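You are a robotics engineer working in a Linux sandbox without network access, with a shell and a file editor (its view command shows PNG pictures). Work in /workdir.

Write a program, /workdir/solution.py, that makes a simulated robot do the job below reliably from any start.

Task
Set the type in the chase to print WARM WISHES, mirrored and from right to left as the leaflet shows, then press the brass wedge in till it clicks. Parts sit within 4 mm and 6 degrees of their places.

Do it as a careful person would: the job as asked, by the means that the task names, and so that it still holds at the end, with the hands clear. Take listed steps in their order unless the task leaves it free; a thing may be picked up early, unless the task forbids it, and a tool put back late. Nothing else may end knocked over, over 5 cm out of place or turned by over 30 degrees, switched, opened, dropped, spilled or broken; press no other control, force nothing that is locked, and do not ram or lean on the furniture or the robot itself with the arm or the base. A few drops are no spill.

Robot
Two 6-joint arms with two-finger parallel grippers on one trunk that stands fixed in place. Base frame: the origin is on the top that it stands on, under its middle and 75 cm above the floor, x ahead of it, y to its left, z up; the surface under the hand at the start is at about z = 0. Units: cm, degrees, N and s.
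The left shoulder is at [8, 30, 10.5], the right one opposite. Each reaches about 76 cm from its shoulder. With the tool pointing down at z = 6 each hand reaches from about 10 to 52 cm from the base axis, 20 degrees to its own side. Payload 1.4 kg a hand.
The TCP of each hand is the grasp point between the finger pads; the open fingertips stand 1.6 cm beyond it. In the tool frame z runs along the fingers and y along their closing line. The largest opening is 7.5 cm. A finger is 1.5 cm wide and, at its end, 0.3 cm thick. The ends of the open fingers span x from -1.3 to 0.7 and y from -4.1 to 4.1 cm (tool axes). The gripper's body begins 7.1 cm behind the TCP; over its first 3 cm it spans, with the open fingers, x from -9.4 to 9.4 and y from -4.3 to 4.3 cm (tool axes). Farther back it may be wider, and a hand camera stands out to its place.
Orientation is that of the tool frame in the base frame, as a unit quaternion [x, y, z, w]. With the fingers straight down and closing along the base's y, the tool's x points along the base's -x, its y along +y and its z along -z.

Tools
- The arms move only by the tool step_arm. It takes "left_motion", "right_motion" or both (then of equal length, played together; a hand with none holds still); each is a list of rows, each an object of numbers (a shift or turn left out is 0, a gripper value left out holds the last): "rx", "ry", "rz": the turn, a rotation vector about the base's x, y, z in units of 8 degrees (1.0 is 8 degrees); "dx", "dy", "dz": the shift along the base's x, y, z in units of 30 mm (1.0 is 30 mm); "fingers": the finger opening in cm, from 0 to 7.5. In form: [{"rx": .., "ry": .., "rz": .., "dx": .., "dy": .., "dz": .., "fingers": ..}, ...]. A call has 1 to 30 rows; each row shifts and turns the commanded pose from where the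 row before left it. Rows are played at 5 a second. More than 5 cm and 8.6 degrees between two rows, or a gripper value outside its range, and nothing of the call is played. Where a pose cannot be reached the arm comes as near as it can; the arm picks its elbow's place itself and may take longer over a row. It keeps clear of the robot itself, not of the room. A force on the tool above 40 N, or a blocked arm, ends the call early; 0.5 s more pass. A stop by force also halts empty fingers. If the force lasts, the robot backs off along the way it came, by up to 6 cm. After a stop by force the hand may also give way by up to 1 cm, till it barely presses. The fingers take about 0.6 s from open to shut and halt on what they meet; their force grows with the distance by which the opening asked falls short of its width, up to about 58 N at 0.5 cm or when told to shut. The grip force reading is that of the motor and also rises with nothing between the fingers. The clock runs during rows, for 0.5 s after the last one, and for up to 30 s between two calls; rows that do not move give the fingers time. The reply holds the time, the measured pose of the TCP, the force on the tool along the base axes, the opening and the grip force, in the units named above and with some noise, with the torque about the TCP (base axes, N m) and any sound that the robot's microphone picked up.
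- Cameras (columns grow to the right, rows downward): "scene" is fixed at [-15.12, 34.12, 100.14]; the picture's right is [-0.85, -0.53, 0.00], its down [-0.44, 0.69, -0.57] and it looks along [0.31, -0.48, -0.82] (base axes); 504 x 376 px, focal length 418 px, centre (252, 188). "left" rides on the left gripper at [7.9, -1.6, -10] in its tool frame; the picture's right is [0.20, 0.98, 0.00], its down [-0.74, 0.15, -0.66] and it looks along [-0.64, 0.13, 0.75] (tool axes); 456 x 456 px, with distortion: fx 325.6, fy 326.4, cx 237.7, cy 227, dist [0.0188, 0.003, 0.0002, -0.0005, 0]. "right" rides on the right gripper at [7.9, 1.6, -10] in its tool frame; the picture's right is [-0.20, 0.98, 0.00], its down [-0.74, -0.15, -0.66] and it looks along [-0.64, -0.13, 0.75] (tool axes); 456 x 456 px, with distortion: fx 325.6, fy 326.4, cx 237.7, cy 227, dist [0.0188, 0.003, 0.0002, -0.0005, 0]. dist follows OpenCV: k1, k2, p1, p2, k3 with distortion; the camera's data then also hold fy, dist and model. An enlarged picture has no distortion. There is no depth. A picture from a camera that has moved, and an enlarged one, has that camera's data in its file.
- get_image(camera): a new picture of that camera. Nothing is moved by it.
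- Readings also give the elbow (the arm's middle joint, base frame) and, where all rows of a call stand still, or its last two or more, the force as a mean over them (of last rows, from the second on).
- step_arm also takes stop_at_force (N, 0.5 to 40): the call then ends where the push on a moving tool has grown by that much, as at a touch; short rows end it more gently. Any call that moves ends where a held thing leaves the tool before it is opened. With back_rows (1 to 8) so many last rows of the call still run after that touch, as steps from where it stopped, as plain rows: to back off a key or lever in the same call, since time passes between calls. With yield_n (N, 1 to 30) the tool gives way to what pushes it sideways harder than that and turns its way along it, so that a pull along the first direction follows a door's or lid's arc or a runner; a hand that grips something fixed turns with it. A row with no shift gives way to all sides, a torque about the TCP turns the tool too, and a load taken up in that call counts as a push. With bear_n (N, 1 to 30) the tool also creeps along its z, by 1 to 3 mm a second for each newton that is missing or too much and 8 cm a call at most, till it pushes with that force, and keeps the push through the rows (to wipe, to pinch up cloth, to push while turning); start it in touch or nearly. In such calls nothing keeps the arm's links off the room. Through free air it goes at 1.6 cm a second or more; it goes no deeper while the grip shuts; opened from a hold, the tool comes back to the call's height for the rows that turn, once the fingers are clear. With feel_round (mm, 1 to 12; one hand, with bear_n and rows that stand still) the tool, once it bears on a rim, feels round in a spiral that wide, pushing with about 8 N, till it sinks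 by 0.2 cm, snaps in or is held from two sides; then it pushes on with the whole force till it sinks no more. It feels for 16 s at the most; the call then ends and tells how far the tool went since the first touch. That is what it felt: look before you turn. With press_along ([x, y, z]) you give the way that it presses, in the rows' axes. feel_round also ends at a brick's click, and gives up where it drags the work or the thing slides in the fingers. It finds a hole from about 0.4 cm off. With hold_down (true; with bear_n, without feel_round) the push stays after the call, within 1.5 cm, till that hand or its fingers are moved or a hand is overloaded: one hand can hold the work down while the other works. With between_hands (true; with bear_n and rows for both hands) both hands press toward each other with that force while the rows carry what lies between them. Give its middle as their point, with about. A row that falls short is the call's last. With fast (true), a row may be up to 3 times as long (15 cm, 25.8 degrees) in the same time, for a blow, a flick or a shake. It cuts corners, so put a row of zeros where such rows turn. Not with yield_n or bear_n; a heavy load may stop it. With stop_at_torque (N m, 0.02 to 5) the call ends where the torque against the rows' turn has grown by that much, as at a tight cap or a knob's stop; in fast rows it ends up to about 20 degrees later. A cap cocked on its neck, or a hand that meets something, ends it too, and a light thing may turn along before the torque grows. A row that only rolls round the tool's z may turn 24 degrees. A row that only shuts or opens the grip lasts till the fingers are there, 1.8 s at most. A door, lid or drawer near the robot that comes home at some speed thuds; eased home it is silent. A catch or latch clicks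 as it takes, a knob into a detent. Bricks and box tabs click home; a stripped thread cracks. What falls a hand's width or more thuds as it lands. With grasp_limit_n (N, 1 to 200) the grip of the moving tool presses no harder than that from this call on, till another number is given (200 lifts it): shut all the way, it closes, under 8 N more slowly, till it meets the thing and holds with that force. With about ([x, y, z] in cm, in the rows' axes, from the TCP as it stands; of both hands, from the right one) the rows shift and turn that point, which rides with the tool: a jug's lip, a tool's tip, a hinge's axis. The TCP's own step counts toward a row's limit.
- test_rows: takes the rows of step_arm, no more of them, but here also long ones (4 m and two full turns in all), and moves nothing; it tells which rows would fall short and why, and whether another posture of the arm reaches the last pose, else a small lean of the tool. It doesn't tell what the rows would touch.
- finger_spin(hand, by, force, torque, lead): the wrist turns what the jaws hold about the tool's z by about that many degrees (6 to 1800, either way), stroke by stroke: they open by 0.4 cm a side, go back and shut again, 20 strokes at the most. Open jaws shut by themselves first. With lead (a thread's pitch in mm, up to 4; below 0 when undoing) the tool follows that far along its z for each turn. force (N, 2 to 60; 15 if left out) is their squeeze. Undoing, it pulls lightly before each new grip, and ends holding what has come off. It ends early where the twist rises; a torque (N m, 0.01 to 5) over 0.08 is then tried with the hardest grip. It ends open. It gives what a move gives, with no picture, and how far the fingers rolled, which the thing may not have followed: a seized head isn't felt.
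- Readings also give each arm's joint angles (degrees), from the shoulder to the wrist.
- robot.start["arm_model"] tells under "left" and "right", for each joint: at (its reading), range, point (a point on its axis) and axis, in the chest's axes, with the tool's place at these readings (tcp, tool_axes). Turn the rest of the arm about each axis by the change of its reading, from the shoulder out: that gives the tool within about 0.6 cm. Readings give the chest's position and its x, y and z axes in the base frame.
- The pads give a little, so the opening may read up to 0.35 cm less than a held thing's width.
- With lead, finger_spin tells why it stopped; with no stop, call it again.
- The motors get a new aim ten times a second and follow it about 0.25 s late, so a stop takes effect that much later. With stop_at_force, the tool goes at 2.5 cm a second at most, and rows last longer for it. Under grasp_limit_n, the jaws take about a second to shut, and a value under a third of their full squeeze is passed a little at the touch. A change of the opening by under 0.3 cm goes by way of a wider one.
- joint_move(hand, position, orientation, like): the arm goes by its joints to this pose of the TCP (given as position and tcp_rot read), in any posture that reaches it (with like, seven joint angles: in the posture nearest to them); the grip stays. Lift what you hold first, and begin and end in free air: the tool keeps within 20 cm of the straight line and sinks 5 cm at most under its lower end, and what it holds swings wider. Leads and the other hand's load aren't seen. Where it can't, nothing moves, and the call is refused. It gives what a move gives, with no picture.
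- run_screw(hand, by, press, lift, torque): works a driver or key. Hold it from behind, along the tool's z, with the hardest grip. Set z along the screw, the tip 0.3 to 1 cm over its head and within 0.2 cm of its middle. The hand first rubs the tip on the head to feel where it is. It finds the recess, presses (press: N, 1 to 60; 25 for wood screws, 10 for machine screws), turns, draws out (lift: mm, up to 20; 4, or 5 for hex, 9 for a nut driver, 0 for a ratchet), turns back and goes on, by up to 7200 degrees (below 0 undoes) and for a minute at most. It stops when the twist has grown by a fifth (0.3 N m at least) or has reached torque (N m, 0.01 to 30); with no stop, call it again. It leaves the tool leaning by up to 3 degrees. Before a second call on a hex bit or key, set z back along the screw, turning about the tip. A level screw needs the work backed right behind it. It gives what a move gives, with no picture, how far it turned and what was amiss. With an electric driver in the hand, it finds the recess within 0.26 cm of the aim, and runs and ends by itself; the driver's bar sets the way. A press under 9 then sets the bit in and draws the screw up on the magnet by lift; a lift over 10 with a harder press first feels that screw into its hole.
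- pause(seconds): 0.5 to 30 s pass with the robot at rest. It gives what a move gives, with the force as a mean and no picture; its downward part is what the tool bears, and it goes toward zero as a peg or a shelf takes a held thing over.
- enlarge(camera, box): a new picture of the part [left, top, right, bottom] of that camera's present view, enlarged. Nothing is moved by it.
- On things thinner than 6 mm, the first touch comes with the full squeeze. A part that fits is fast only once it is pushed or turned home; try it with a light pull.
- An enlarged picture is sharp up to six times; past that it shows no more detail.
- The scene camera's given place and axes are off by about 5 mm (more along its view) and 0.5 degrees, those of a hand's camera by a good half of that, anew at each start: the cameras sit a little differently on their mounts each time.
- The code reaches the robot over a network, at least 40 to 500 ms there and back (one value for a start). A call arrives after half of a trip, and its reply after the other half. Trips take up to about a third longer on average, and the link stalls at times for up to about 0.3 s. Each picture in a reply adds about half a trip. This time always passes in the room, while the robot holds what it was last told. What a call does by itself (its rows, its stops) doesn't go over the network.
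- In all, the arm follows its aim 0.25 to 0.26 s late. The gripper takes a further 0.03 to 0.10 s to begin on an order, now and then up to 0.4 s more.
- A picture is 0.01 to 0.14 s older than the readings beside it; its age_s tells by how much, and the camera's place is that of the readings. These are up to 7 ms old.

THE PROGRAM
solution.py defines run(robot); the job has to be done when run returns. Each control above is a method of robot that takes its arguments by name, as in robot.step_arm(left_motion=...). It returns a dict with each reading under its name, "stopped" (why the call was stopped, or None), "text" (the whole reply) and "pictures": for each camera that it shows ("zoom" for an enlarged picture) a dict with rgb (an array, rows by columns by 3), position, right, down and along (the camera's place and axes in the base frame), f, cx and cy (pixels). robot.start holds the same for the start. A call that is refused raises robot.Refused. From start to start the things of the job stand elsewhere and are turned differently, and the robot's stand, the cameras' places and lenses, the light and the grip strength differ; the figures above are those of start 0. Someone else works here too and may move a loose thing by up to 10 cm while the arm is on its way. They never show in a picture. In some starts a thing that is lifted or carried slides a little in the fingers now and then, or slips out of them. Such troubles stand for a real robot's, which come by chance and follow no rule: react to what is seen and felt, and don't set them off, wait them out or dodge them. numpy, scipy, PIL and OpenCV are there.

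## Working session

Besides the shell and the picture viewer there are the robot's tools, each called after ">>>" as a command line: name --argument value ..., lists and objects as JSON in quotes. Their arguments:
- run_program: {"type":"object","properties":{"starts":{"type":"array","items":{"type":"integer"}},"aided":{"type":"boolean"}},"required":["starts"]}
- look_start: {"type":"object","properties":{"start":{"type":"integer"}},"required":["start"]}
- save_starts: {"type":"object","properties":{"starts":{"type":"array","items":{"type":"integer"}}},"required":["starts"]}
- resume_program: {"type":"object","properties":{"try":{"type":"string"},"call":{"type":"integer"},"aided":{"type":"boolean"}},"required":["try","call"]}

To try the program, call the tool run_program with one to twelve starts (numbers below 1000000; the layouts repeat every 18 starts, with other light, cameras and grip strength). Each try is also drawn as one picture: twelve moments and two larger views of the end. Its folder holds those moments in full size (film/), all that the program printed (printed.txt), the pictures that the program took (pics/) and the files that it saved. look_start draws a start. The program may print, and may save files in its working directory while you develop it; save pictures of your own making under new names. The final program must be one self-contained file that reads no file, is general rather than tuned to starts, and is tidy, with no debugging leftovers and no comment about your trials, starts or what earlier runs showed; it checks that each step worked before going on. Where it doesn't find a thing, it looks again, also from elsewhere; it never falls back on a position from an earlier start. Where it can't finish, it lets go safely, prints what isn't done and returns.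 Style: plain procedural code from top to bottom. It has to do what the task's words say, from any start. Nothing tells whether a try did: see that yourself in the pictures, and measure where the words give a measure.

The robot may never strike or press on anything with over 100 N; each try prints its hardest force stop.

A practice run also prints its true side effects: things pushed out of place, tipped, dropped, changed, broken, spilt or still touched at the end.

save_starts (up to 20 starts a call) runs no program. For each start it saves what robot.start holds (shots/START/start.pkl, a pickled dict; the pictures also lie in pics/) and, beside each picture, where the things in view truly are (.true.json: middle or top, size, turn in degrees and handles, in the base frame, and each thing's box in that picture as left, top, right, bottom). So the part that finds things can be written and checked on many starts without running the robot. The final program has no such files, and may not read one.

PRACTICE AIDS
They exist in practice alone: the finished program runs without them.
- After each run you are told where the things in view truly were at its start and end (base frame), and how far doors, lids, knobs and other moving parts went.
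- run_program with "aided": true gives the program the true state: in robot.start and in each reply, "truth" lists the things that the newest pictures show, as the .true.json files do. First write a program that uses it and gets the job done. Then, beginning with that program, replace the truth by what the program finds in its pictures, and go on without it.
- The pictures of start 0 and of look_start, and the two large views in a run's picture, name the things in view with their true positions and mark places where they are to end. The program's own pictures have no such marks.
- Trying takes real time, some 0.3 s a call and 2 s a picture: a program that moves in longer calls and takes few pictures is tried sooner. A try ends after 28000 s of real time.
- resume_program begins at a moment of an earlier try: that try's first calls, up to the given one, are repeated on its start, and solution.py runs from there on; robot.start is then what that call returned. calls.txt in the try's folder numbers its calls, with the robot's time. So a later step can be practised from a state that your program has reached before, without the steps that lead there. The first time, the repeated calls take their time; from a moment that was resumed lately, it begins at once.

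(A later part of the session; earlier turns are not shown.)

```bash
cd /workdir && cat src/g_work.py
```

```text
# ---------------------------------------------------------------- handling the parts

def rise(job, hand, height=HOVER):
    move(job, hand, raised(true_pose(job, hand), height), pace=1.0)


def load_of(job, hand):
    return true_pose(job, hand) @ job[hand]["held"]["in_hand"]


def has_clicked(job):
    return len(job["line"]) >= len(LINE) and any("snap" in sound or "click" in sound for sound in job["heard"])


def bear_down(job, hand, force):
    play(job, hand, np.zeros((14, 6)), bear_n=force, press_along=[0, 0, -1])


def hover(job, hand, tool, fingers=None):
    """Bring the hand above a pose. A pose that it cannot get to is shunned from then on."""
    make_way(job, hand, tool)
    if travel(job, hand, raised(tool, HOVER), fingers) and can_reach(job, hand, tool):
        return True
    say("   hover failed", difference(raised(tool, HOVER), true_pose(job, hand)))
    job["shunned"].append((hand, tool))
    return False


def sight_thing(job, hand, thing, cm):
    """Find a thing again in the hand's picture, within cm of where it was. Returns it anew, or None.

    S and H look much the same upside down, so each sight adds to the evidence for one way round.
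    """
    kind, place = thing["kind"], place_of(thing)
    view, boxes = look(job, hand, place, 10 + 4 * cm), obstacles(job, place, thing)
    read_colours(job, view)
    found = refit(view, kind, thing["pose"], cm, 1.5 * cm, 4, boxes)
    say("   sight", kind, f2(found, ("sight", "body", "ink", "like", "score", "tan", "brass")), found and difference(found["pose"], thing["pose"]))
    if found is None or found["body"] < 0.55 or found["tan"] < 0.35 and not is_sure(found):
        return None
    evidence = thing["evidence"]
    if kind in "SH":
        ways = [refit(view, kind, found["pose"] @ spin(Z, turn), 0.08, 0.3, 1.5, boxes) or found for turn in (0, 180)]
        evidence += ways[0]["score"] - ways[1]["score"]
        say("   way round", kind, round(evidence, 2), [(round(w["score"], 2), round(w["ink"], 2), round(w["like"], 2)) for w in ways], true_turn(job, kind, found["pose"]))
        if evidence < -0.5:
            found, evidence = ways[1], -evidence
    forget(job, thing)
    job["things"].append({**record(job, found, thing), "sure": thing["sure"], "looks": thing["looks"], "evidence": evidence})
    calibrate(job, hand)
    return job["things"][-1]


def pick(job, thing, grip):
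    """Take a thing off the table. Returns whether the hand holds it."""
    hand, to_tool, lying = grip["hand"], inverse(grip["in_hand"]), levelled(thing["kind"], thing["pose"])
    tool = lying @ to_tool
    if not hover(job, hand, tool, grip["width"] + SPREAD):
        return False
    for cm, height in ((0.6, 3.0), (0.25, 0.0)):
        place = place_of(thing)
        thing = None if thing["camera"] == "scene" else sight_thing(job, hand, thing, cm)
        if thing is None or np.linalg.norm(difference(thing["pose"], lying)[3:]) > 90:
            rise(job, hand, max(0.0, 9 - true_pose(job, hand)[2, 3]))
            if thing is None:
                job["shunned"].append((hand, tool))
                glance(job, hand, place, 24)
            return False
        tool = thing["pose"] @ to_tool
        move(job, hand, raised(tool, height + 0.3), pace=0.8)
        settle(job, hand, raised(tool, height), 0.4 if height else 0.15, 1.5)
    say("   at", difference(tool, true_pose(job, hand)))
    if is_at(job, hand, tool, 0.5, 4):
        set_fingers(job, hand, 0)
        width = max(opening(job, hand), WIDTH["I"]) if grip["loose"] else grip["width"]
        job[hand]["held"] = {**grip, "as_taken": grip["in_hand"], "width": width, "from": thing["pose"]}
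    say("   closed", opening(job, hand), job["now"][hand + "_grasp_force"])
    if not is_holding(job, hand):
        job["shunned"].append((hand, tool))
        release(job, hand, grip["width"] + SPREAD)
        return False
    forget(job, thing)
    rise(job, hand)
    return True


def release(job, hand, width):
    job[hand]["held"] = None
    set_fingers(job, hand, width)
    rise(job, hand)
    open_wide(job, hand)


def sight_load(job, hand, view):
    """Find how the load sits between the fingers: about as it was taken, unless it has clearly slid."""
    held, tool = job[hand]["held"], tool_in(job, view)
    view = {**view, "clear": clear_of_robot(job, view, [np.sign(job[hand]["lens"][1, 3])])}
    load = tool @ held["as_taken"]
    pivot = frame(tool[:3, :3], middle_of(held["kind"], load))
    boxes = boxes_of(CHASE, job["chase"]["pose"])
    found, slid = (fit(view, held["kind"], load, np.array([cm, 0.08, cm, 1.2, degrees, 1.2]), pivot, boxes)
                   for cm, degrees in ((0.15, 1.5), (0.6, 15)))
    if slid and (found is None or slid["score"] > found["score"] + 1.0):
        found = slid
    say("   load", f2(found), found and difference(inverse(tool) @ found["pose"], held["as_taken"]), found is slid)
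    if found is None or found["body"] < 0.5:
        return False
    held["in_hand"] = inverse(tool) @ found["pose"]
    if found is slid:
        held["as_taken"] = held["in_hand"]
    return True


def sight_work(job, hand, span, reach):
    """Look at the load and at the chase around it. Returns whether both are there."""
    view = look(job, hand, load_of(job, hand)[:3, 3], span)
    if not (is_holding(job, hand) and sight_load(job, hand, view)):
        return False
    load = boxes_of(job[hand]["held"]["kind"], load_of(job, hand))
    return sight_chase(job, view, reach, load) or sight_chase(job, view, 2 * reach, load)


def load_in_chase(job, hand):
    return inverse(job["chase"]["pose"]) @ load_of(job, hand)


def tool_for(job, hand, pose):
    """The tool's pose that puts the load into a pose in the chase's frame."""
    return job["chase"]["pose"] @ pose @ inverse(job[hand]["held"]["in_hand"])


def steer(job, hand, goal, within, tries=4):
    """Bring the load within these distances, along the chase's axes, of a pose. Returns False where it is blocked.

    Along an axis with no limit the load is left to the rails. A push that gets it no farther is taken back.
    """
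    unmade = np.zeros(3)
    for turn in range(tries + 1):
        miss = difference(goal, load_in_chase(job, hand))
        say("      steer", -miss, np.round(job["now"][hand + "_ft_force"]))
        if (np.abs(miss[:3]) < within).all() and np.abs(miss[3:]).max() < 1.5 or has_clicked(job):
            break
        if turn > 1 and np.linalg.norm(unmade) > 1.4:
            play(job, hand, [np.r_[0.5 * unit(unmade) - unmade, 0, 0, 0] / 2] * 2)
            say("      blocked", unmade)
            return False
        tool = tool_for(job, hand, shift(*-miss[:3] * np.isinf(within)) @ goal)
        if turn == tries or move(job, hand, tool, pace=0.6):
            break
        unmade += difference(tool, true_pose(job, hand))[:3]
    return True


def follow(job, hand, poses):
    """Lead the load through poses in the chase's frame. Returns False where it has got onto a rail.

    Its height and its place along the channel are corrected on the way. Across, the soft arm gives way to the rails.
    """
    lifted, side = 0.0, np.sign((poses[1] - poses[0])[1, 3])
    for before, pose in zip(poses, poses[1:]):
        miss = (load_in_chase(job, hand) - before)[:3, 3]
        say("      follow", load_in_chase(job, hand)[1, 3].round(2), difference(load_in_chase(job, hand), before), np.round(job["now"][hand + "_ft_force"]))
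        if load_in_chase(job, hand)[1, 3] * side > 0.5:
            return False
        lift = np.clip(lifted - np.clip(0.8 * miss[2], -0.15, 0.25), -0.6, 0.5) - lifted
        lifted += lift
        step = difference(tool_for(job, hand, shift(-0.5 * miss[0], 0, lift) @ pose), tool_for(job, hand, before))
        play(job, hand, [step / 2] * 2)
    return True


def rolled(entry, side, roll, across, depth):
    """A part's pose, rolled to one side, with its foot so far off to that side and its lower edge so far below the rails."""
    height = RAIL_TOP - depth + DEPTH / 2 * np.sin(np.radians(roll))
    return shift(entry[0, 3], side * across, height) @ spin(X, -side * roll) @ frame(entry[:3, :3])


def is_between_rails(job, hand):
    across, height = load_in_chase(job, hand)[1:3, 3]
    return abs(across) < 0.22 and height < RAIL_TOP - 0.35 or abs(across) < 0.42 and height < FLOOR + 0.35


def tilt_in(job, hand, entry, side, roll, deeper):
    """Dip one lower edge of the load between the rails, lay its side against a rail and level it as it goes down."""
    steer(job, hand, rolled(entry, side, roll, -0.45, -1.5), (0.4, 0.4, 0.4), 2)
    if not sight_work(job, hand, 20, 0.25):
        return False
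    steer(job, hand, rolled(entry, side, roll, -0.5, -0.35), (0.25, 0.2, 0.25), 3)
    dip = 0.028 * roll + deeper
    ways = ((1, -0.42, dip), (1, -0.14, dip), (1, 0.14, dip + 0.05), (1, 0.42, dip + 0.12), (0.85, 0.68, 0.7),
            (0.56, 0.68, 0.75), (0.28, 0.68, 0.75), (0, 0.5, 0.75), (0, 0, 0.75))
    poses = [rolled(entry, side, share * roll, across, depth) for share, across, depth in ways]
    steer(job, hand, poses[0], (0.4, 0.3, 0.12), 2)
    if not (follow(job, hand, poses) and sight_work(job, hand, 20, 0.25)):
        return False
    say("      led", difference(load_in_chase(job, hand), entry), np.round(job["now"][hand + "_ft_force"]))
    if abs(load_in_chase(job, hand)[1, 3]) < 0.22:
        steer(job, hand, poses[-1], (0.4, np.inf, 0.25), 2)
    return is_between_rails(job, hand)


def look_over(job, hand, entry):
    """Hover where the end of the line, or of the channel, shows in front of the load, and look."""
    tool, chase = tool_for(job, hand, entry), job["chase"]["pose"]
    mark = min(line_end(job) + 1.5, 9.5) if entry[0, 3] > -6.5 else -10.0
    back = mark - 2.5 * np.sign(tool[:3, 0] @ chase[:3, 0]) - entry[0, 3]
    make_way(job, hand, tool)
    for share in (1, 0.5, 0):
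        if travel(job, hand, raised(tool_for(job, hand, shift(share * back) @ entry), HOVER)):
            return sight_work(job, hand, 40, 2)
    job["shunned"].append((hand, tool))
    return False


def lower_in(job, hand, entry, slot):
    """Bring the load down between the rails and into its slot. Returns whether it is there."""
    tool = tool_for(job, hand, entry)
    tools = np.array([tool] + [tool_for(job, hand, rolled(entry, side, roll, -0.4, 0.4)) for side, roll in ROLLS])
    joints, spare = joints_for(job[hand], tools)
    gaps = table_gap(job, hand, tools, DEPTH, obstacles(job, tool[:3, 3]))
    room = np.minimum(room_gap(job, hand, joints, DEPTH), 3 * gaps)[1:]
    merit = np.minimum(spare[1:], 8) + 4 * np.minimum(room, 1) + ROLLS[:, 1] / 4 + np.minimum(spare[1:], 30) / 60
    say("   rolls", spare, gaps, room)
    rolls = []
    if gaps[0] > -0.7 and can_reach(job, hand, tool):
        move(job, hand, tool_for(job, hand, raised(entry, 4.0)))
        rolls = [ROLLS[index] for index in np.argsort(-merit) if can_reach(job, hand, tools[index + 1])]
    if not rolls:
        say("   no room to set it")
        job["shunned"].append((hand, tool))
    deeper = 0.1 * (job[hand]["held"]["kind"] == WEDGE)
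    for side, roll in np.repeat(rolls[:2], 2, axis=0):
        if tilt_in(job, hand, entry, side, roll, deeper) and slide_up(job, hand, slot) or has_clicked(job):
            return True
        say("   MISSED", side * roll, load_in_chase(job, hand)[:3, 3] - entry[:3, 3])
        deeper = np.clip(deeper + 0.16 * np.sign(side * load_in_chase(job, hand)[1, 3]), -0.2, 0.35)
        rise(job, hand, FLOOR + 3.5 - load_in_chase(job, hand)[2, 3])
    rise(job, hand, FLOOR + HOVER - load_in_chase(job, hand)[2, 3])
    return False


def slide_up(job, hand, slot):
    """Slide the load along the channel to its slot and stand it on the floor. Returns whether it stands there."""
    for _ in range(3):
        free = steer(job, hand, raised(slot, 0.3), (0.07, np.inf, 0.2), 3)
        sight_work(job, hand, 22, 0.2)
        if not free or abs(load_in_chase(job, hand)[0, 3] - slot[0, 3]) < 0.12:
            break
    if free and is_between_rails(job, hand):
        steer(job, hand, shift(NUDGE[len(job["line"])], 0, 0.2) @ slot, (0.1, np.inf, 0.25), 2)
    if is_between_rails(job, hand):
        steer(job, hand, slot, (np.inf, np.inf, 0.12), 2)
    say("      final", difference(load_in_chase(job, hand), slot), np.round(job["now"][hand + "_ft_force"]))
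    return is_between_rails(job, hand) and load_in_chase(job, hand)[2, 3] < FLOOR + 0.45


def seat_of(job, view, kind, slot):
    """How a part sits near a slot, in the chase's frame; None unless it stands between the rails there."""
    chase = job["chase"]["pose"]
    found = fit(view, kind, chase @ slot, np.array([0.25, 0.15, 0.25, 2, 2, 2]), chase @ raised(slot, BODY), boxes_of(CHASE, chase))
    if found is None:
        return None
    seat = inverse(chase) @ found["pose"]
    miss = np.abs(difference(seat, slot))
    say("   seat", f2(found), difference(seat, slot))
    plain = found["body"] > (0.75 if kind == WEDGE else 0.45) and found["score"] > 0
    return seat if plain and (miss < (0.8, 0.3, 0.5, 7, 7, 6)).all() else None


def set_in_line(job, hand):
    """Put the load into its slot. Returns whether it is seen to stand there; else it is held still or lies astray."""
    kind, slot = (job[hand]["held"][key] for key in ("kind", "slot"))
    entry = entry_of(kind, slot)
    if not look_over(job, hand, entry):
        return False
    calibrate(job, hand)
    if not lower_in(job, hand, entry, slot):
        return False
    if kind == WEDGE and not has_clicked(job):
        bear_down(job, hand, 10)
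        say("   HELD PRESS", difference(load_in_chase(job, hand), slot), np.round(job["now"][hand + "_ft_force"]), job["heard"])
    release(job, hand, DEPTH + 1.0)
    view = look(job, hand, carry(job["chase"]["pose"], slot[:3, 3]), 22)
    found = sight_chase(job, view, 0.4, boxes_of(kind, job["chase"]["pose"] @ slot))
    if found and seat_of(job, view, kind, slot) is not None or has_clicked(job):
        set_line(job, job["line"] + [(kind, slot)])
        return True
    lose(job, carry(job["chase"]["pose"], slot[:3, 3]))
    return False


def put_down(job, hand, pose):
    held = job[hand]["held"]
    if not hover(job, hand, pose @ inverse(held["in_hand"])):
        return False
    if not held["loose"]:
        sight_load(job, hand, look(job, hand, load_of(job, hand)[:3, 3], 12))
    tool = pose @ inverse(held["in_hand"])
    move(job, hand, raised(tool, 0.6), pace=0.8)
    settle(job, hand, tool, 0.1, 1.5, 2)
    say("   put", difference(tool, true_pose(job, hand)), np.round(job["now"][hand + "_ft_force"]))
    release(job, hand, held["width"] + SPREAD)
    notice(job, look(job, hand, pose[:3, 3], 14))
    return True


def set_aside(job, hand):
    """Put the load down on bare wood, on the face that is lowest now, or else back where it was."""
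    held, load = job[hand]["held"], load_of(job, hand)
    spots = np.repeat(free_spots(job, load[:3, 3]), 12, axis=0)
    lying = held["from"] if held["loose"] else FACES[face_of(load)]
    for lag in (0, 6, -6, 13, -13):
        turns = spin(Z, np.arange(len(spots)) * 30.0) @ lying @ spin(held["in_hand"][1, :3], lag)
        poses = resting(held["kind"], turns, spots)
        costs = grip_costs(job, [held], poses, obstacles(job, spots))[0] + np.arange(len(spots)) / 150
        if any(put_down(job, hand, poses[index]) for index in np.argsort(costs)[:4] if costs[index] < np.inf):
            return
    if not put_down(job, hand, held["from"]):
        raise Stuck("there is no room to put a part down")
```

```bash
cd /workdir && cat src/d_find.py
```

```text
# ---------------------------------------------------------------- shapes

def ring(half_x, half_y, z, x=0.0):
    return np.array([(x - half_x, -half_y, z), (x + half_x, -half_y, z), (x + half_x, half_y, z), (x - half_x, half_y, z)])


def glyph_loops(kind):
    """A glyph's outlines, each run through with the ink on its left."""
    loops = [np.array(text.split(), float).reshape(-1, 2) / 100 for text in GLYPHS.get(kind, "").split("/") if text]
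    if kind == "*":
        loops = [np.vstack([loops[0] @ spin(Z, turn)[:2, :2].T for turn in range(0, 360, 60)])]
    return [loop if (cv2.contourArea(np.float32(loop), True) > 0) == (index == 0) else loop[::-1]
            for index, loop in enumerate(loops)]


def shape_of(kind):
    """A thing's edges, cut into short pieces, and the boxes that fill it."""
    if kind == CHASE:
        rings = [ring(*PLATE, 0.1), ring(*PLATE, FLOOR), ring(0.3, 0.8, RAIL_TOP, INLAY)]
        rings += [ring(*half, z) for half, z in product((RAILS, CHANNEL), (FLOOR, RAIL_TOP))]
        boxes = [((-PLATE[0], -PLATE[1], 0), (*PLATE, FLOOR))]
        for side in (1, -1):
            boxes.append(np.sort([(-RAILS[0], side * CHANNEL[1], 0), (RAILS[0], side * RAILS[1], RAIL_TOP)], axis=0))
            boxes.append(np.sort([(side * CHANNEL[0], -RAILS[1], 0), (side * RAILS[0], RAILS[1], RAIL_TOP)], axis=0))
        edges, size = [], np.array([2 * PLATE[0], 2 * PLATE[1], RAIL_TOP])
    elif kind == FINGERS:
        lines = [(FINGER_EDGE + WIDE_OPEN / 2 * Y) * [1, side, 1] for side in (1, -1)]
        edges, rings, boxes, size = [(a, b, 0) for line in lines for a, b in zip(line, line[1:])], [], [], np.zeros(3)
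    else:
        width = WIDTH[kind]
        levels = WEDGE_RINGS if kind == WEDGE else ((width, DEPTH, 0), (width, DEPTH, BODY))
        rings = [ring(wide / 2, deep / 2, z) for wide, deep, z in levels]
        edges = [(a, b, 0) for low, high in zip(rings, rings[1:]) for a, b in zip(low, high)]
        boxes = [(np.maximum(low[0], high[0] * (X + Y)), np.minimum(high[2], low[2] + 9 * Z)) for low, high in zip(rings, rings[1:])]
        rings, size = [rings[0], rings[-1]], np.array([width, DEPTH, WEDGE_TOP if kind == WEDGE else FACE])
    glyph = [np.column_stack([loop, np.full(len(loop), BODY)]) for loop in glyph_loops(kind)]
    for inked, loops in enumerate((rings, glyph)):
        edges += [(a, b, inked) for loop in loops for a, b in zip(loop, np.roll(loop, -1, axis=0))]
    pieces = []
    for a, b, inked in edges:
        count = max(1, round(np.linalg.norm((b - a) * [0.45 if kind == CHASE else 1, 1, 1]) / 0.3))
        pieces += [(a + (b - a) * (index + 0.5) / count, (b - a) / count / 2, inked) for index in range(count)]
    points, halves, inked = (np.array(column) for column in zip(*pieces))
    return {"points": points, "halves": halves, "inked": inked > 0, "boxes": np.array(boxes, float), "size": size,
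            "middle": size * Z / 2}


SHAPES = {kind: shape_of(kind) for kind in (*WIDTH, CHASE, FINGERS)}


def filled_chase(line):
    """The chase's shape with the blocks of a line in it. The last two lend it their edges."""
    shape = shape_of(CHASE)
    for index, (kind, slot) in enumerate(line):
        part = SHAPES[kind]
        added = {"boxes": np.sort(carry(slot, part["boxes"]), axis=1)}
        if index >= len(line) - 2:
            added.update(points=carry(slot, part["points"]), halves=part["halves"] @ slot[:3, :3].T, inked=part["inked"])
        shape.update({key: np.concatenate([shape[key], values]) for key, values in added.items()})
    return shape


def middle_of(kind, pose):
    return carry(pose, SHAPES[kind]["middle"])


def boxes_of(kind, pose):
    return [(pose, low, high) for low, high in SHAPES[kind]["boxes"]]


def resting(kind, turns, place, ground=0.0):
    """Poses with these turns whose middle is over place and whose lowest corner is on the ground."""
    shape, poses = SHAPES[kind], np.array(turns)
    height = ground + np.abs(poses[..., 2, :3]) @ shape["size"] / 2
    poses[..., :3, 3] = place * (X + Y) + height[..., None] * Z - poses[..., :3, :3] @ shape["middle"]
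    return poses


def hidden(points, eye, boxes):
    """Which points have one of the boxes between themselves and the eye; all in the boxes' own frame."""
    ray = eye - points + 1e-9
    covered = np.zeros(ray.shape[:-1], bool)
    for low, high in boxes:
        first, second = (low + 0.02 - points) / ray, (high - 0.02 - points) / ray
        enter, leave = np.minimum(first, second).max(-1), np.maximum(first, second).min(-1)
        covered = covered | (enter < leave) & (leave > 0) & (enter < 1)
    return covered


def edges_seen(kind, poses, eye):
    """Where the pieces of a thing's edges appear to the eye, and which of them it can see, for several poses."""
    shape = SHAPES[kind]
    eyes = carry(inverse(poses), eye[None])
    outward = unit(np.cross(shape["halves"], Z))
    behind = shape["inked"] & (((eyes - shape["points"]) * (outward * (FACE - BODY) + DRAFT * Z)).sum(-1) < 0)
    points = shape["points"] + behind[..., None] * ((FACE - BODY) * Z - DRAFT * outward)
    facing = unit(eyes - shape["middle"])[..., 2] > 0.3
    seen = ~hidden(points, eyes, shape["boxes"]) & (facing | ~shape["inked"])
    return carry(poses, points), shape["halves"] @ np.swapaxes(poses[:, :3, :3], 1, 2), seen


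# ---------------------------------------------------------------- matching shapes to a picture

def contrast(change, inked, faint=0.04):
    """How much a change of tone across an edge looks like one: ink must be darker, other edges may go either way."""
    strength = np.where(inked, np.maximum(change[..., 0], 0) / 2, np.linalg.norm(change * [1, 1.3, 3], axis=-1))
    return strength ** 2 / (strength ** 2 + faint ** 2)


def edge_peaks(view, pixels, along, inked, reach, faint):
    """Look across each piece of edge: the offsets in pixels of the changes of tone there, and their contrasts."""
    across, steps = unit(along[:, ::-1] * [-1, 1]), np.arange(-reach - 1, reach + 2)
    grid = (pixels[:, None, None] + steps[:, None, None] * across[:, None, None]
            + np.linspace(-0.7, 0.7, 5)[:, None] * along[:, None, None]).astype(np.float32).reshape(len(pixels), -1, 2)
    tone = cv2.remap(view["tone"], grid, None, cv2.INTER_LINEAR).reshape(len(pixels), -1, 5, 3).mean(2)
    clear = cv2.remap(view["clear"], grid, None, cv2.INTER_LINEAR).reshape(len(pixels), -1, 5).min(2) > 0.99
    change = tone[:, 2:] - tone[:, :-2]
    strength = np.where(inked[:, None], np.maximum(change[..., 0], 0), np.linalg.norm(change * [1, 1.3, 3], axis=-1))
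    before, here, after = strength[:, :-2], strength[:, 1:-1], strength[:, 2:]
    weights = contrast(change[:, 1:-1], inked[:, None], faint) * ((here > before) & (here >= after) & clear[:, 4:] & clear[:, :-4])
    offsets = steps[2:-2] + np.clip((before - after) / (2 * (before - 2 * here + after) - 1e-9), -0.5, 0.5)
    best = np.argsort(-weights, axis=1)[:, :min(14, reach)]
    return np.take_along_axis(offsets, best, 1), np.take_along_axis(weights, best, 1)


def fit(view, kind, pose, spread, pivot, others=(), faint=0.04):
    """Bring a thing's edges onto those in the picture, starting from a pose that is known within spread.

    spread holds cm along and degrees about the axes of the pose pivot; others are boxes that may hide the thing.
    Returns the pose with the shares of edges that are in sight and that match, or None.
    """
    shape, chance = SHAPES[kind], np.random.default_rng(0)
    local, state = inverse(pivot) @ pose, np.zeros(6)

    def posed(values):
        return pivot @ offset(values * spread) @ local

    narrow, fine = 1.0, max(1.0, 0.022 * scale_at(view, pivot[:3, 3]))
    for _ in range(5):
        points, halves, seen = (item[0] for item in edges_seen(kind, posed(state)[None], eye_of(view)))
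        facing = seen.sum()
        seen &= sample(view, "clear", points[None])[0] > 0.99
        for other, low, high in others:
            seen &= ~hidden(carry(inverse(other), points), carry(inverse(other), eye_of(view)), [(low, high)])
        if seen.sum() < 12:
            return None
        points, inked = points[seen], shape["inked"][seen]
        pixels = project(view, points)
        along = project(view, points + halves[seen]) - pixels
        moved = [project(view, carry(posed(state + step) @ inverse(posed(state)), points)) for step in 0.01 * np.eye(6)]
        lever = ((np.array(moved) - pixels) * unit(along[:, ::-1] * [-1, 1])).sum(-1).T / 0.01
        doubt = narrow * np.median(np.linalg.norm(lever, axis=1))
        reach = int(np.clip(2.5 * doubt, 4 * fine, 110))
        offsets, weights = edge_peaks(view, pixels, along, inked, reach, faint)
        coarse, trials = max(1.3 * fine, doubt / 6), np.zeros((1, 6))
        if doubt > 2 * fine:
            table = (weights[:, None] * np.exp(
                -0.5 * ((np.arange(-reach, reach + 1)[:, None] - offsets[:, None]) / coarse) ** 2)).max(2)
            table[:, [0, -1]] = 0
            trials = np.vstack([trials, chance.normal(size=(int(min(5000, 150 * doubt)), 6)) * narrow])
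            columns = np.clip(np.rint(trials @ lever.T).astype(int) + reach, 0, 2 * reach)
            votes = table[np.arange(len(table)), columns].sum(1) - 0.5 * ((trials + state) ** 2).sum(1)
            trials = trials[np.argsort(-votes)[:int(min(40, 2 * doubt))]]
        for width in np.geomspace(1.3 * coarse, fine, 9):
            misses = offsets - (trials @ lever.T)[..., None]
            matches = weights * np.exp(-0.5 * (misses / width) ** 2)
            nearest = matches.argmax(2)[..., None]
            matches, misses = (np.take_along_axis(item, nearest, 2)[..., 0] for item in (matches, misses))
            normal = (matches[:, None] * lever.T) @ lever / width ** 2 + 2 * np.eye(6)
            pull = (matches * misses) @ lever / width ** 2 - 2 * (trials + state)
            trials = trials + np.linalg.solve(normal, pull[..., None])[..., 0]
        best = np.argmax(matches.sum(1) - 0.7 * ((trials + state) ** 2).sum(1))
        state, matches, narrow = state + trials[best], matches[best], narrow / 3.5
        if doubt < 2 * fine and np.abs(lever @ trials[best]).max() < 2 * fine:
            break
    length = 2 * np.linalg.norm(halves[seen], axis=1)
    body, ink = (matches[part] @ length[part] / (length[part].sum() + 0.3) for part in (~inked, inked))
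    return {"kind": kind, "pose": posed(state), "sight": seen.sum() / facing, "body": body, "ink": ink,
            "inked": inked.sum() / max(1, shape["inked"].sum()), "score": (matches - 0.5) @ length, "view": view}


def guesses(view, poses_of, point, reach, pitch):
    """Slide the edges of posed things over the table around a point. Returns (votes, kind, pose), best first.

    poses_of holds poses at the point for each kind; reach is how far they slide in steps of pitch.
    """
    slide = int(reach / pitch)
    half = slide + int((14 if CHASE in poses_of else 4.5) / pitch)
    steps = (np.arange(3 * (2 * half + 1)) - 3 * half - 1) * pitch / 3
    plane = point + steps[:, None, None] * X + steps[:, None] * Y
    tone, clear = (cv2.resize(sample(view, layer, plane), (2 * half + 1,) * 2, interpolation=cv2.INTER_AREA)
                   for layer in ("tone", "clear"))
    slopes = np.stack(np.gradient(cv2.GaussianBlur(tone, (0, 0), 0.6), axis=(0, 1))) * 1.3
    clear, near = cv2.erode(clear, np.ones((5, 5))) > 0.99, cv2.getStructuringElement(cv2.MORPH_CROSS, (3, 3))
    layers = []
    for inked, angle in product((False, True), np.radians(np.arange(16) * 22.5)):
        across, beside = (np.cos(turn) * slopes[0] + np.sin(turn) * slopes[1] for turn in (angle, angle + np.pi / 2))
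        strength = np.linalg.norm(across, axis=-1)
        aligned = (strength ** 2 / (strength ** 2 + (beside ** 2).sum(-1) + 1e-9)) ** 3
        match = (contrast(across, inked) * aligned * clear).astype(np.float32)
        layers.append(np.where(clear, 50 * (match + cv2.dilate(match, near)) - 40, -8).astype(np.int8))
    windows = np.lib.stride_tricks.sliding_window_view(np.array(layers), (2 * slide + 1,) * 2, axis=(1, 2))

    def on_plane(points):
        ray = points - eye_of(view)
        return (eye_of(view) + ray * (point[2] - eye_of(view)[2]) / ray[..., 2:] - point)[..., :2] / pitch

    found = []
    for kind, poses in poses_of.items():
        shape = SHAPES[kind]
        points, halves, seen = edges_seen(kind, poses, eye_of(view))
        cells = on_plane(points)
        along = on_plane(points + halves) - cells
        layer = np.rint(np.arctan2(-along[..., 0], along[..., 1]) * 8 / np.pi).astype(int) % 16 + 16 * shape["inked"]
        cells = np.clip(np.rint(cells).astype(int) + half - slide, 0, 2 * (half - slide))
        length = 0.02 * np.linalg.norm(shape["halves"], axis=1).mean()
        for pose, shown, index, cell in zip(poses, seen, layer, cells):
            votes = windows[index[shown], cell[shown, 0], cell[shown, 1]].sum(0, dtype=np.int16)
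            best = np.array(np.unravel_index(votes.argmax(), votes.shape))
            found.append((votes.max() * length, kind, shift(*(best - slide) * pitch) @ pose))
    return sorted(found, key=lambda guess: -guess[0])


# ---------------------------------------------------------------- finding things

UPRIGHT = spin(Z, np.arange(0, 360, 10))
TIPPED = np.vstack([UPRIGHT @ spin(axis, angle) for axis, angle in ((Y, 90), (Y, -90), (X, 90), (X, -90), (X, 180))])


def table_in_sight(view, cells=CELLS, slant=60):
    return (sample(view, "clear", cells) > 0.99) & (unit(eye_of(view) - cells)[..., 2] > np.cos(np.radians(slant)))


def read_colours(job, view):
    """Add layers for wood, trays, tan blocks, brass and grey, judged against the wood that this camera has seen.

    A tray tints the blocks in it, so whatever looks like wood within a tray counts as tan.
    """
    tones = sample(view, "tone", CELLS)[table_in_sight(view) & (CELLS[..., 0] > -5)]
    tones = tones[(tones[:, 1] > 0.33) & (np.abs(tones[:, 2] + 0.04) < 0.07)]
    known = job["wood tones"].setdefault(view["camera"], [(0.64, -0.035)])
    if len(tones) > 300:
        known += [(np.percentile(tones[:, 1], 60), np.median(tones[:, 2]))] * 2
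    warm, yellow = np.moveaxis(cv2.GaussianBlur(view["tone"], (0, 0), 1.0)[..., 1:] - np.median(known, axis=0), -1, 0)
    for name, mask in (("wood", (warm > -0.24) & (np.abs(yellow) < 0.04)),
                       ("tray", (warm > -0.3) & (yellow < -0.15) | (warm < -0.55) & (yellow > 0.15)),
                       ("tan", (warm > -0.3) & (yellow > 0.04)),
                       ("brass", (warm > 0.17) & (yellow > 0.08)),
                       ("grey", (warm < -0.3) & (np.abs(yellow) < 0.15))):
        view[name] = mask * view["clear"]
    on_tray = CELLS[sample(view, "tray", CELLS) > 0.5]
    if len(on_tray):
        kernel = np.ones((int(2.2 * scale_at(view, on_tray.mean(0))) * 2 + 1,) * 2)
        enclosed = cv2.morphologyEx(cv2.medianBlur(view["tray"], 5), cv2.MORPH_CLOSE, kernel, borderValue=0)
        view["tan"] = np.maximum(view["tan"], enclosed * view["clear"] * ((warm > -0.3) & (yellow > -0.06)))


def silhouette(view, kind, pose, grow=0.0):
    """A mask of the pixels that a thing covers."""
    shape, mask = SHAPES[kind], np.zeros(view["clear"].shape, np.uint8)
    corners = shape["middle"] + (shape["size"] / 2 + grow) * list(product((1, -1), repeat=3))
    return cv2.fillConvexPoly(mask, cv2.convexHull(np.rint(project(view, carry(pose, corners))).astype(np.int32)), 1) > 0


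def likeness(view, kind, pose):
    """How well the dark and the light of a block's face go with its glyph, from -1 to 1."""
    steps = np.arange(-1.2, 1.21, 0.06)
    ink = np.zeros((len(steps),) * 2, np.uint8)
    loops = [np.rint((loop + 1.2) / 0.06 * 8).astype(np.int32) for loop in glyph_loops(kind)]
    cv2.fillPoly(ink, loops, 1, shift=3)
    face = carry(pose, steps[:, None, None] * Y + steps[:, None] * X + (BODY + FACE) / 2 * Z)
    shown = (sample(view, "clear", face) > 0.99) & (np.abs(steps) < WIDTH[kind] / 2 - 0.08)
    if shown.sum() < 100 or np.ptp(ink[shown]) == 0:
        return 0.0
    return -np.corrcoef(ink[shown], sample(view, "tone", face)[shown, 0])[0, 1]


def judge(found):
    """Add to a fit how much of it has the thing's colour and how like its glyph it is."""
    view, kind, pose = found["view"], found["kind"], found["pose"]
    inside = silhouette(view, kind, pose, -0.15) & (view["clear"] > 0)
    found["brass"], found["tan"] = (view[layer][inside].sum() / (inside.sum() + 1) for layer in ("brass", "tan"))
    found["like"] = likeness(view, kind, pose) if kind in GLYPHS and found["inked"] > 0.3 else 0.0
    return found


def along_ray(view, point):
    ray = unit(point - eye_of(view))
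    side = unit(np.cross(ray, view["pose"][:3, 1]))
    return frame(np.column_stack([side, np.cross(ray, side), ray]), point)


def refit(view, kind, pose, cm=0.15, depth=1.0, degrees=4.0, others=()):
    """Fit a thing that is known within cm across the line of sight and within depth along it."""
    pivot = along_ray(view, middle_of(kind, pose))
    found = fit(view, kind, pose, np.array([cm, cm, depth, degrees, degrees, degrees]), pivot, others)
    return found and judge(found)


def identify(view, point, kinds, turns):
    """The best fit among these kinds and turns for what lies near a point."""
    tried, fits = [], []
    for _, kind, pose in guesses(view, {kind: resting(kind, turns, point, 0.15) for kind in kinds}, point, 1.7, 0.12):
        misses = [np.abs(difference(pose, before)) for same, before in tried if same == kind]
        if all(miss[:3].max() > 0.4 or miss[3:].max() > 25 for miss in misses):
            tried.append((kind, pose))
            fits.append(refit(view, kind, pose))
        if len(tried) == 5:
            break
    return max(filter(None, fits), key=lambda found: found["score"], default=None)


def is_sure(found):
    """Whether a fit shows enough of a block's glyph, or of the wedge's brass, to name it."""
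    if found is None or found["sight"] < 0.7 or found["body"] < 0.6:
        return False
    if found["kind"] == WEDGE:
        return found["brass"] > 0.55 and found["body"] > 0.68
    return found["like"] > 0.65 and found["ink"] > 0.55 and found["score"] > 4


def recognise(view, point):
    """The best fit for what lies near a point, upright or not."""
    found = identify(view, point, WIDTH, UPRIGHT)
    if is_sure(found) and found["kind"] != WEDGE:
        return found
    if found and found["brass"] > 0.4:
        fits = [found, identify(view, point, [WEDGE], UPRIGHT), identify(view, point, [WEDGE], TIPPED)]
    else:
        fits = [found, identify(view, point, [*sorted(set(LINE)), WEDGE], TIPPED)]
    return max(filter(None, fits), key=lambda item: item["score"], default=None)


def next_spot(view, tan, where):
    """The point at block height, among these cells, that has most tan around it, or None."""
    share = cv2.GaussianBlur(sample({**view, "tan": tan}, "tan", CELLS + 1.5 * Z), (0, 0), 0.9 / PITCH) * where
    cell = np.unravel_index(share.argmax(), share.shape)
    return CELLS[cell] + 1.5 * Z if share[cell] > 0.17 else None


def inlay_sign(view, pose):
    """How much warmer than the rails beside it the end bar is where the brass inlay should be."""
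    spots = carry(pose, [[(INLAY, y, RAIL_TOP) for y in (-0.5, 0, 0.5, -1.8, 1.8)]])
    warm = sample(view, "tone", spots)[0, :, 1]
    return np.median(warm[:3]) - warm[3:].max() if sample(view, "clear", spots).min() > 0.99 else 0.0


def find_chase(view, point, reach, known=None):
    """The chase within reach of a point, or None.

    It is sure if its heading was known before, or if the inlay shows which end is which.
    """
    turns = np.arange(0, 180, 2.5) if known is None else known + np.arange(-45, 46, 2.5)
    best = guesses(view, {CHASE: resting(CHASE, spin(Z, turns), point)}, point * (X + Y) + 1.3 * Z, reach, 0.25)[:2]
    fits = [refit(view, CHASE, pose, 0.5, 1.0, 2.5) for _, _, pose in best]
    found = max(filter(None, fits), key=lambda item: item["score"], default=None)
    if found is None or found["body"] < (0.68 if known is None else 0.62) or found["score"] < 25:
        return None
    signs = [inlay_sign(view, found["pose"] @ spin(Z, turn)) for turn in (0, 180)] if known is None else [1, 0]
    found["pose"] = found["pose"] @ spin(Z, 180 * np.argmax(signs))
    found["sure"] = max(signs) - max(0, min(signs)) > 0.25
    return found


def grey_spots(view):
    """The middles of the few grey patches on the table that are nearest to the chase in size."""
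    sight = table_in_sight(view, slant=66) & (CELLS[..., 0] > -5)
    grey, seen = sample(view, "grey", CELLS) * sight, sight.astype(np.float32)
    around = cv2.GaussianBlur(grey, (0, 0), 9 / PITCH) / (cv2.GaussianBlur(seen, (0, 0), 9 / PITCH) + 0.01)
    stand_out = cv2.GaussianBlur(grey, (0, 0), 4 / PITCH) - around
    spots = []
    while stand_out.max() > 0.13 and len(spots) < 3:
        spots.append(CELLS[np.unravel_index(stand_out.argmax(), CORE.shape)])
        stand_out[np.linalg.norm(CELLS - spots[-1], axis=-1) < 10] = 0
    return spots
```

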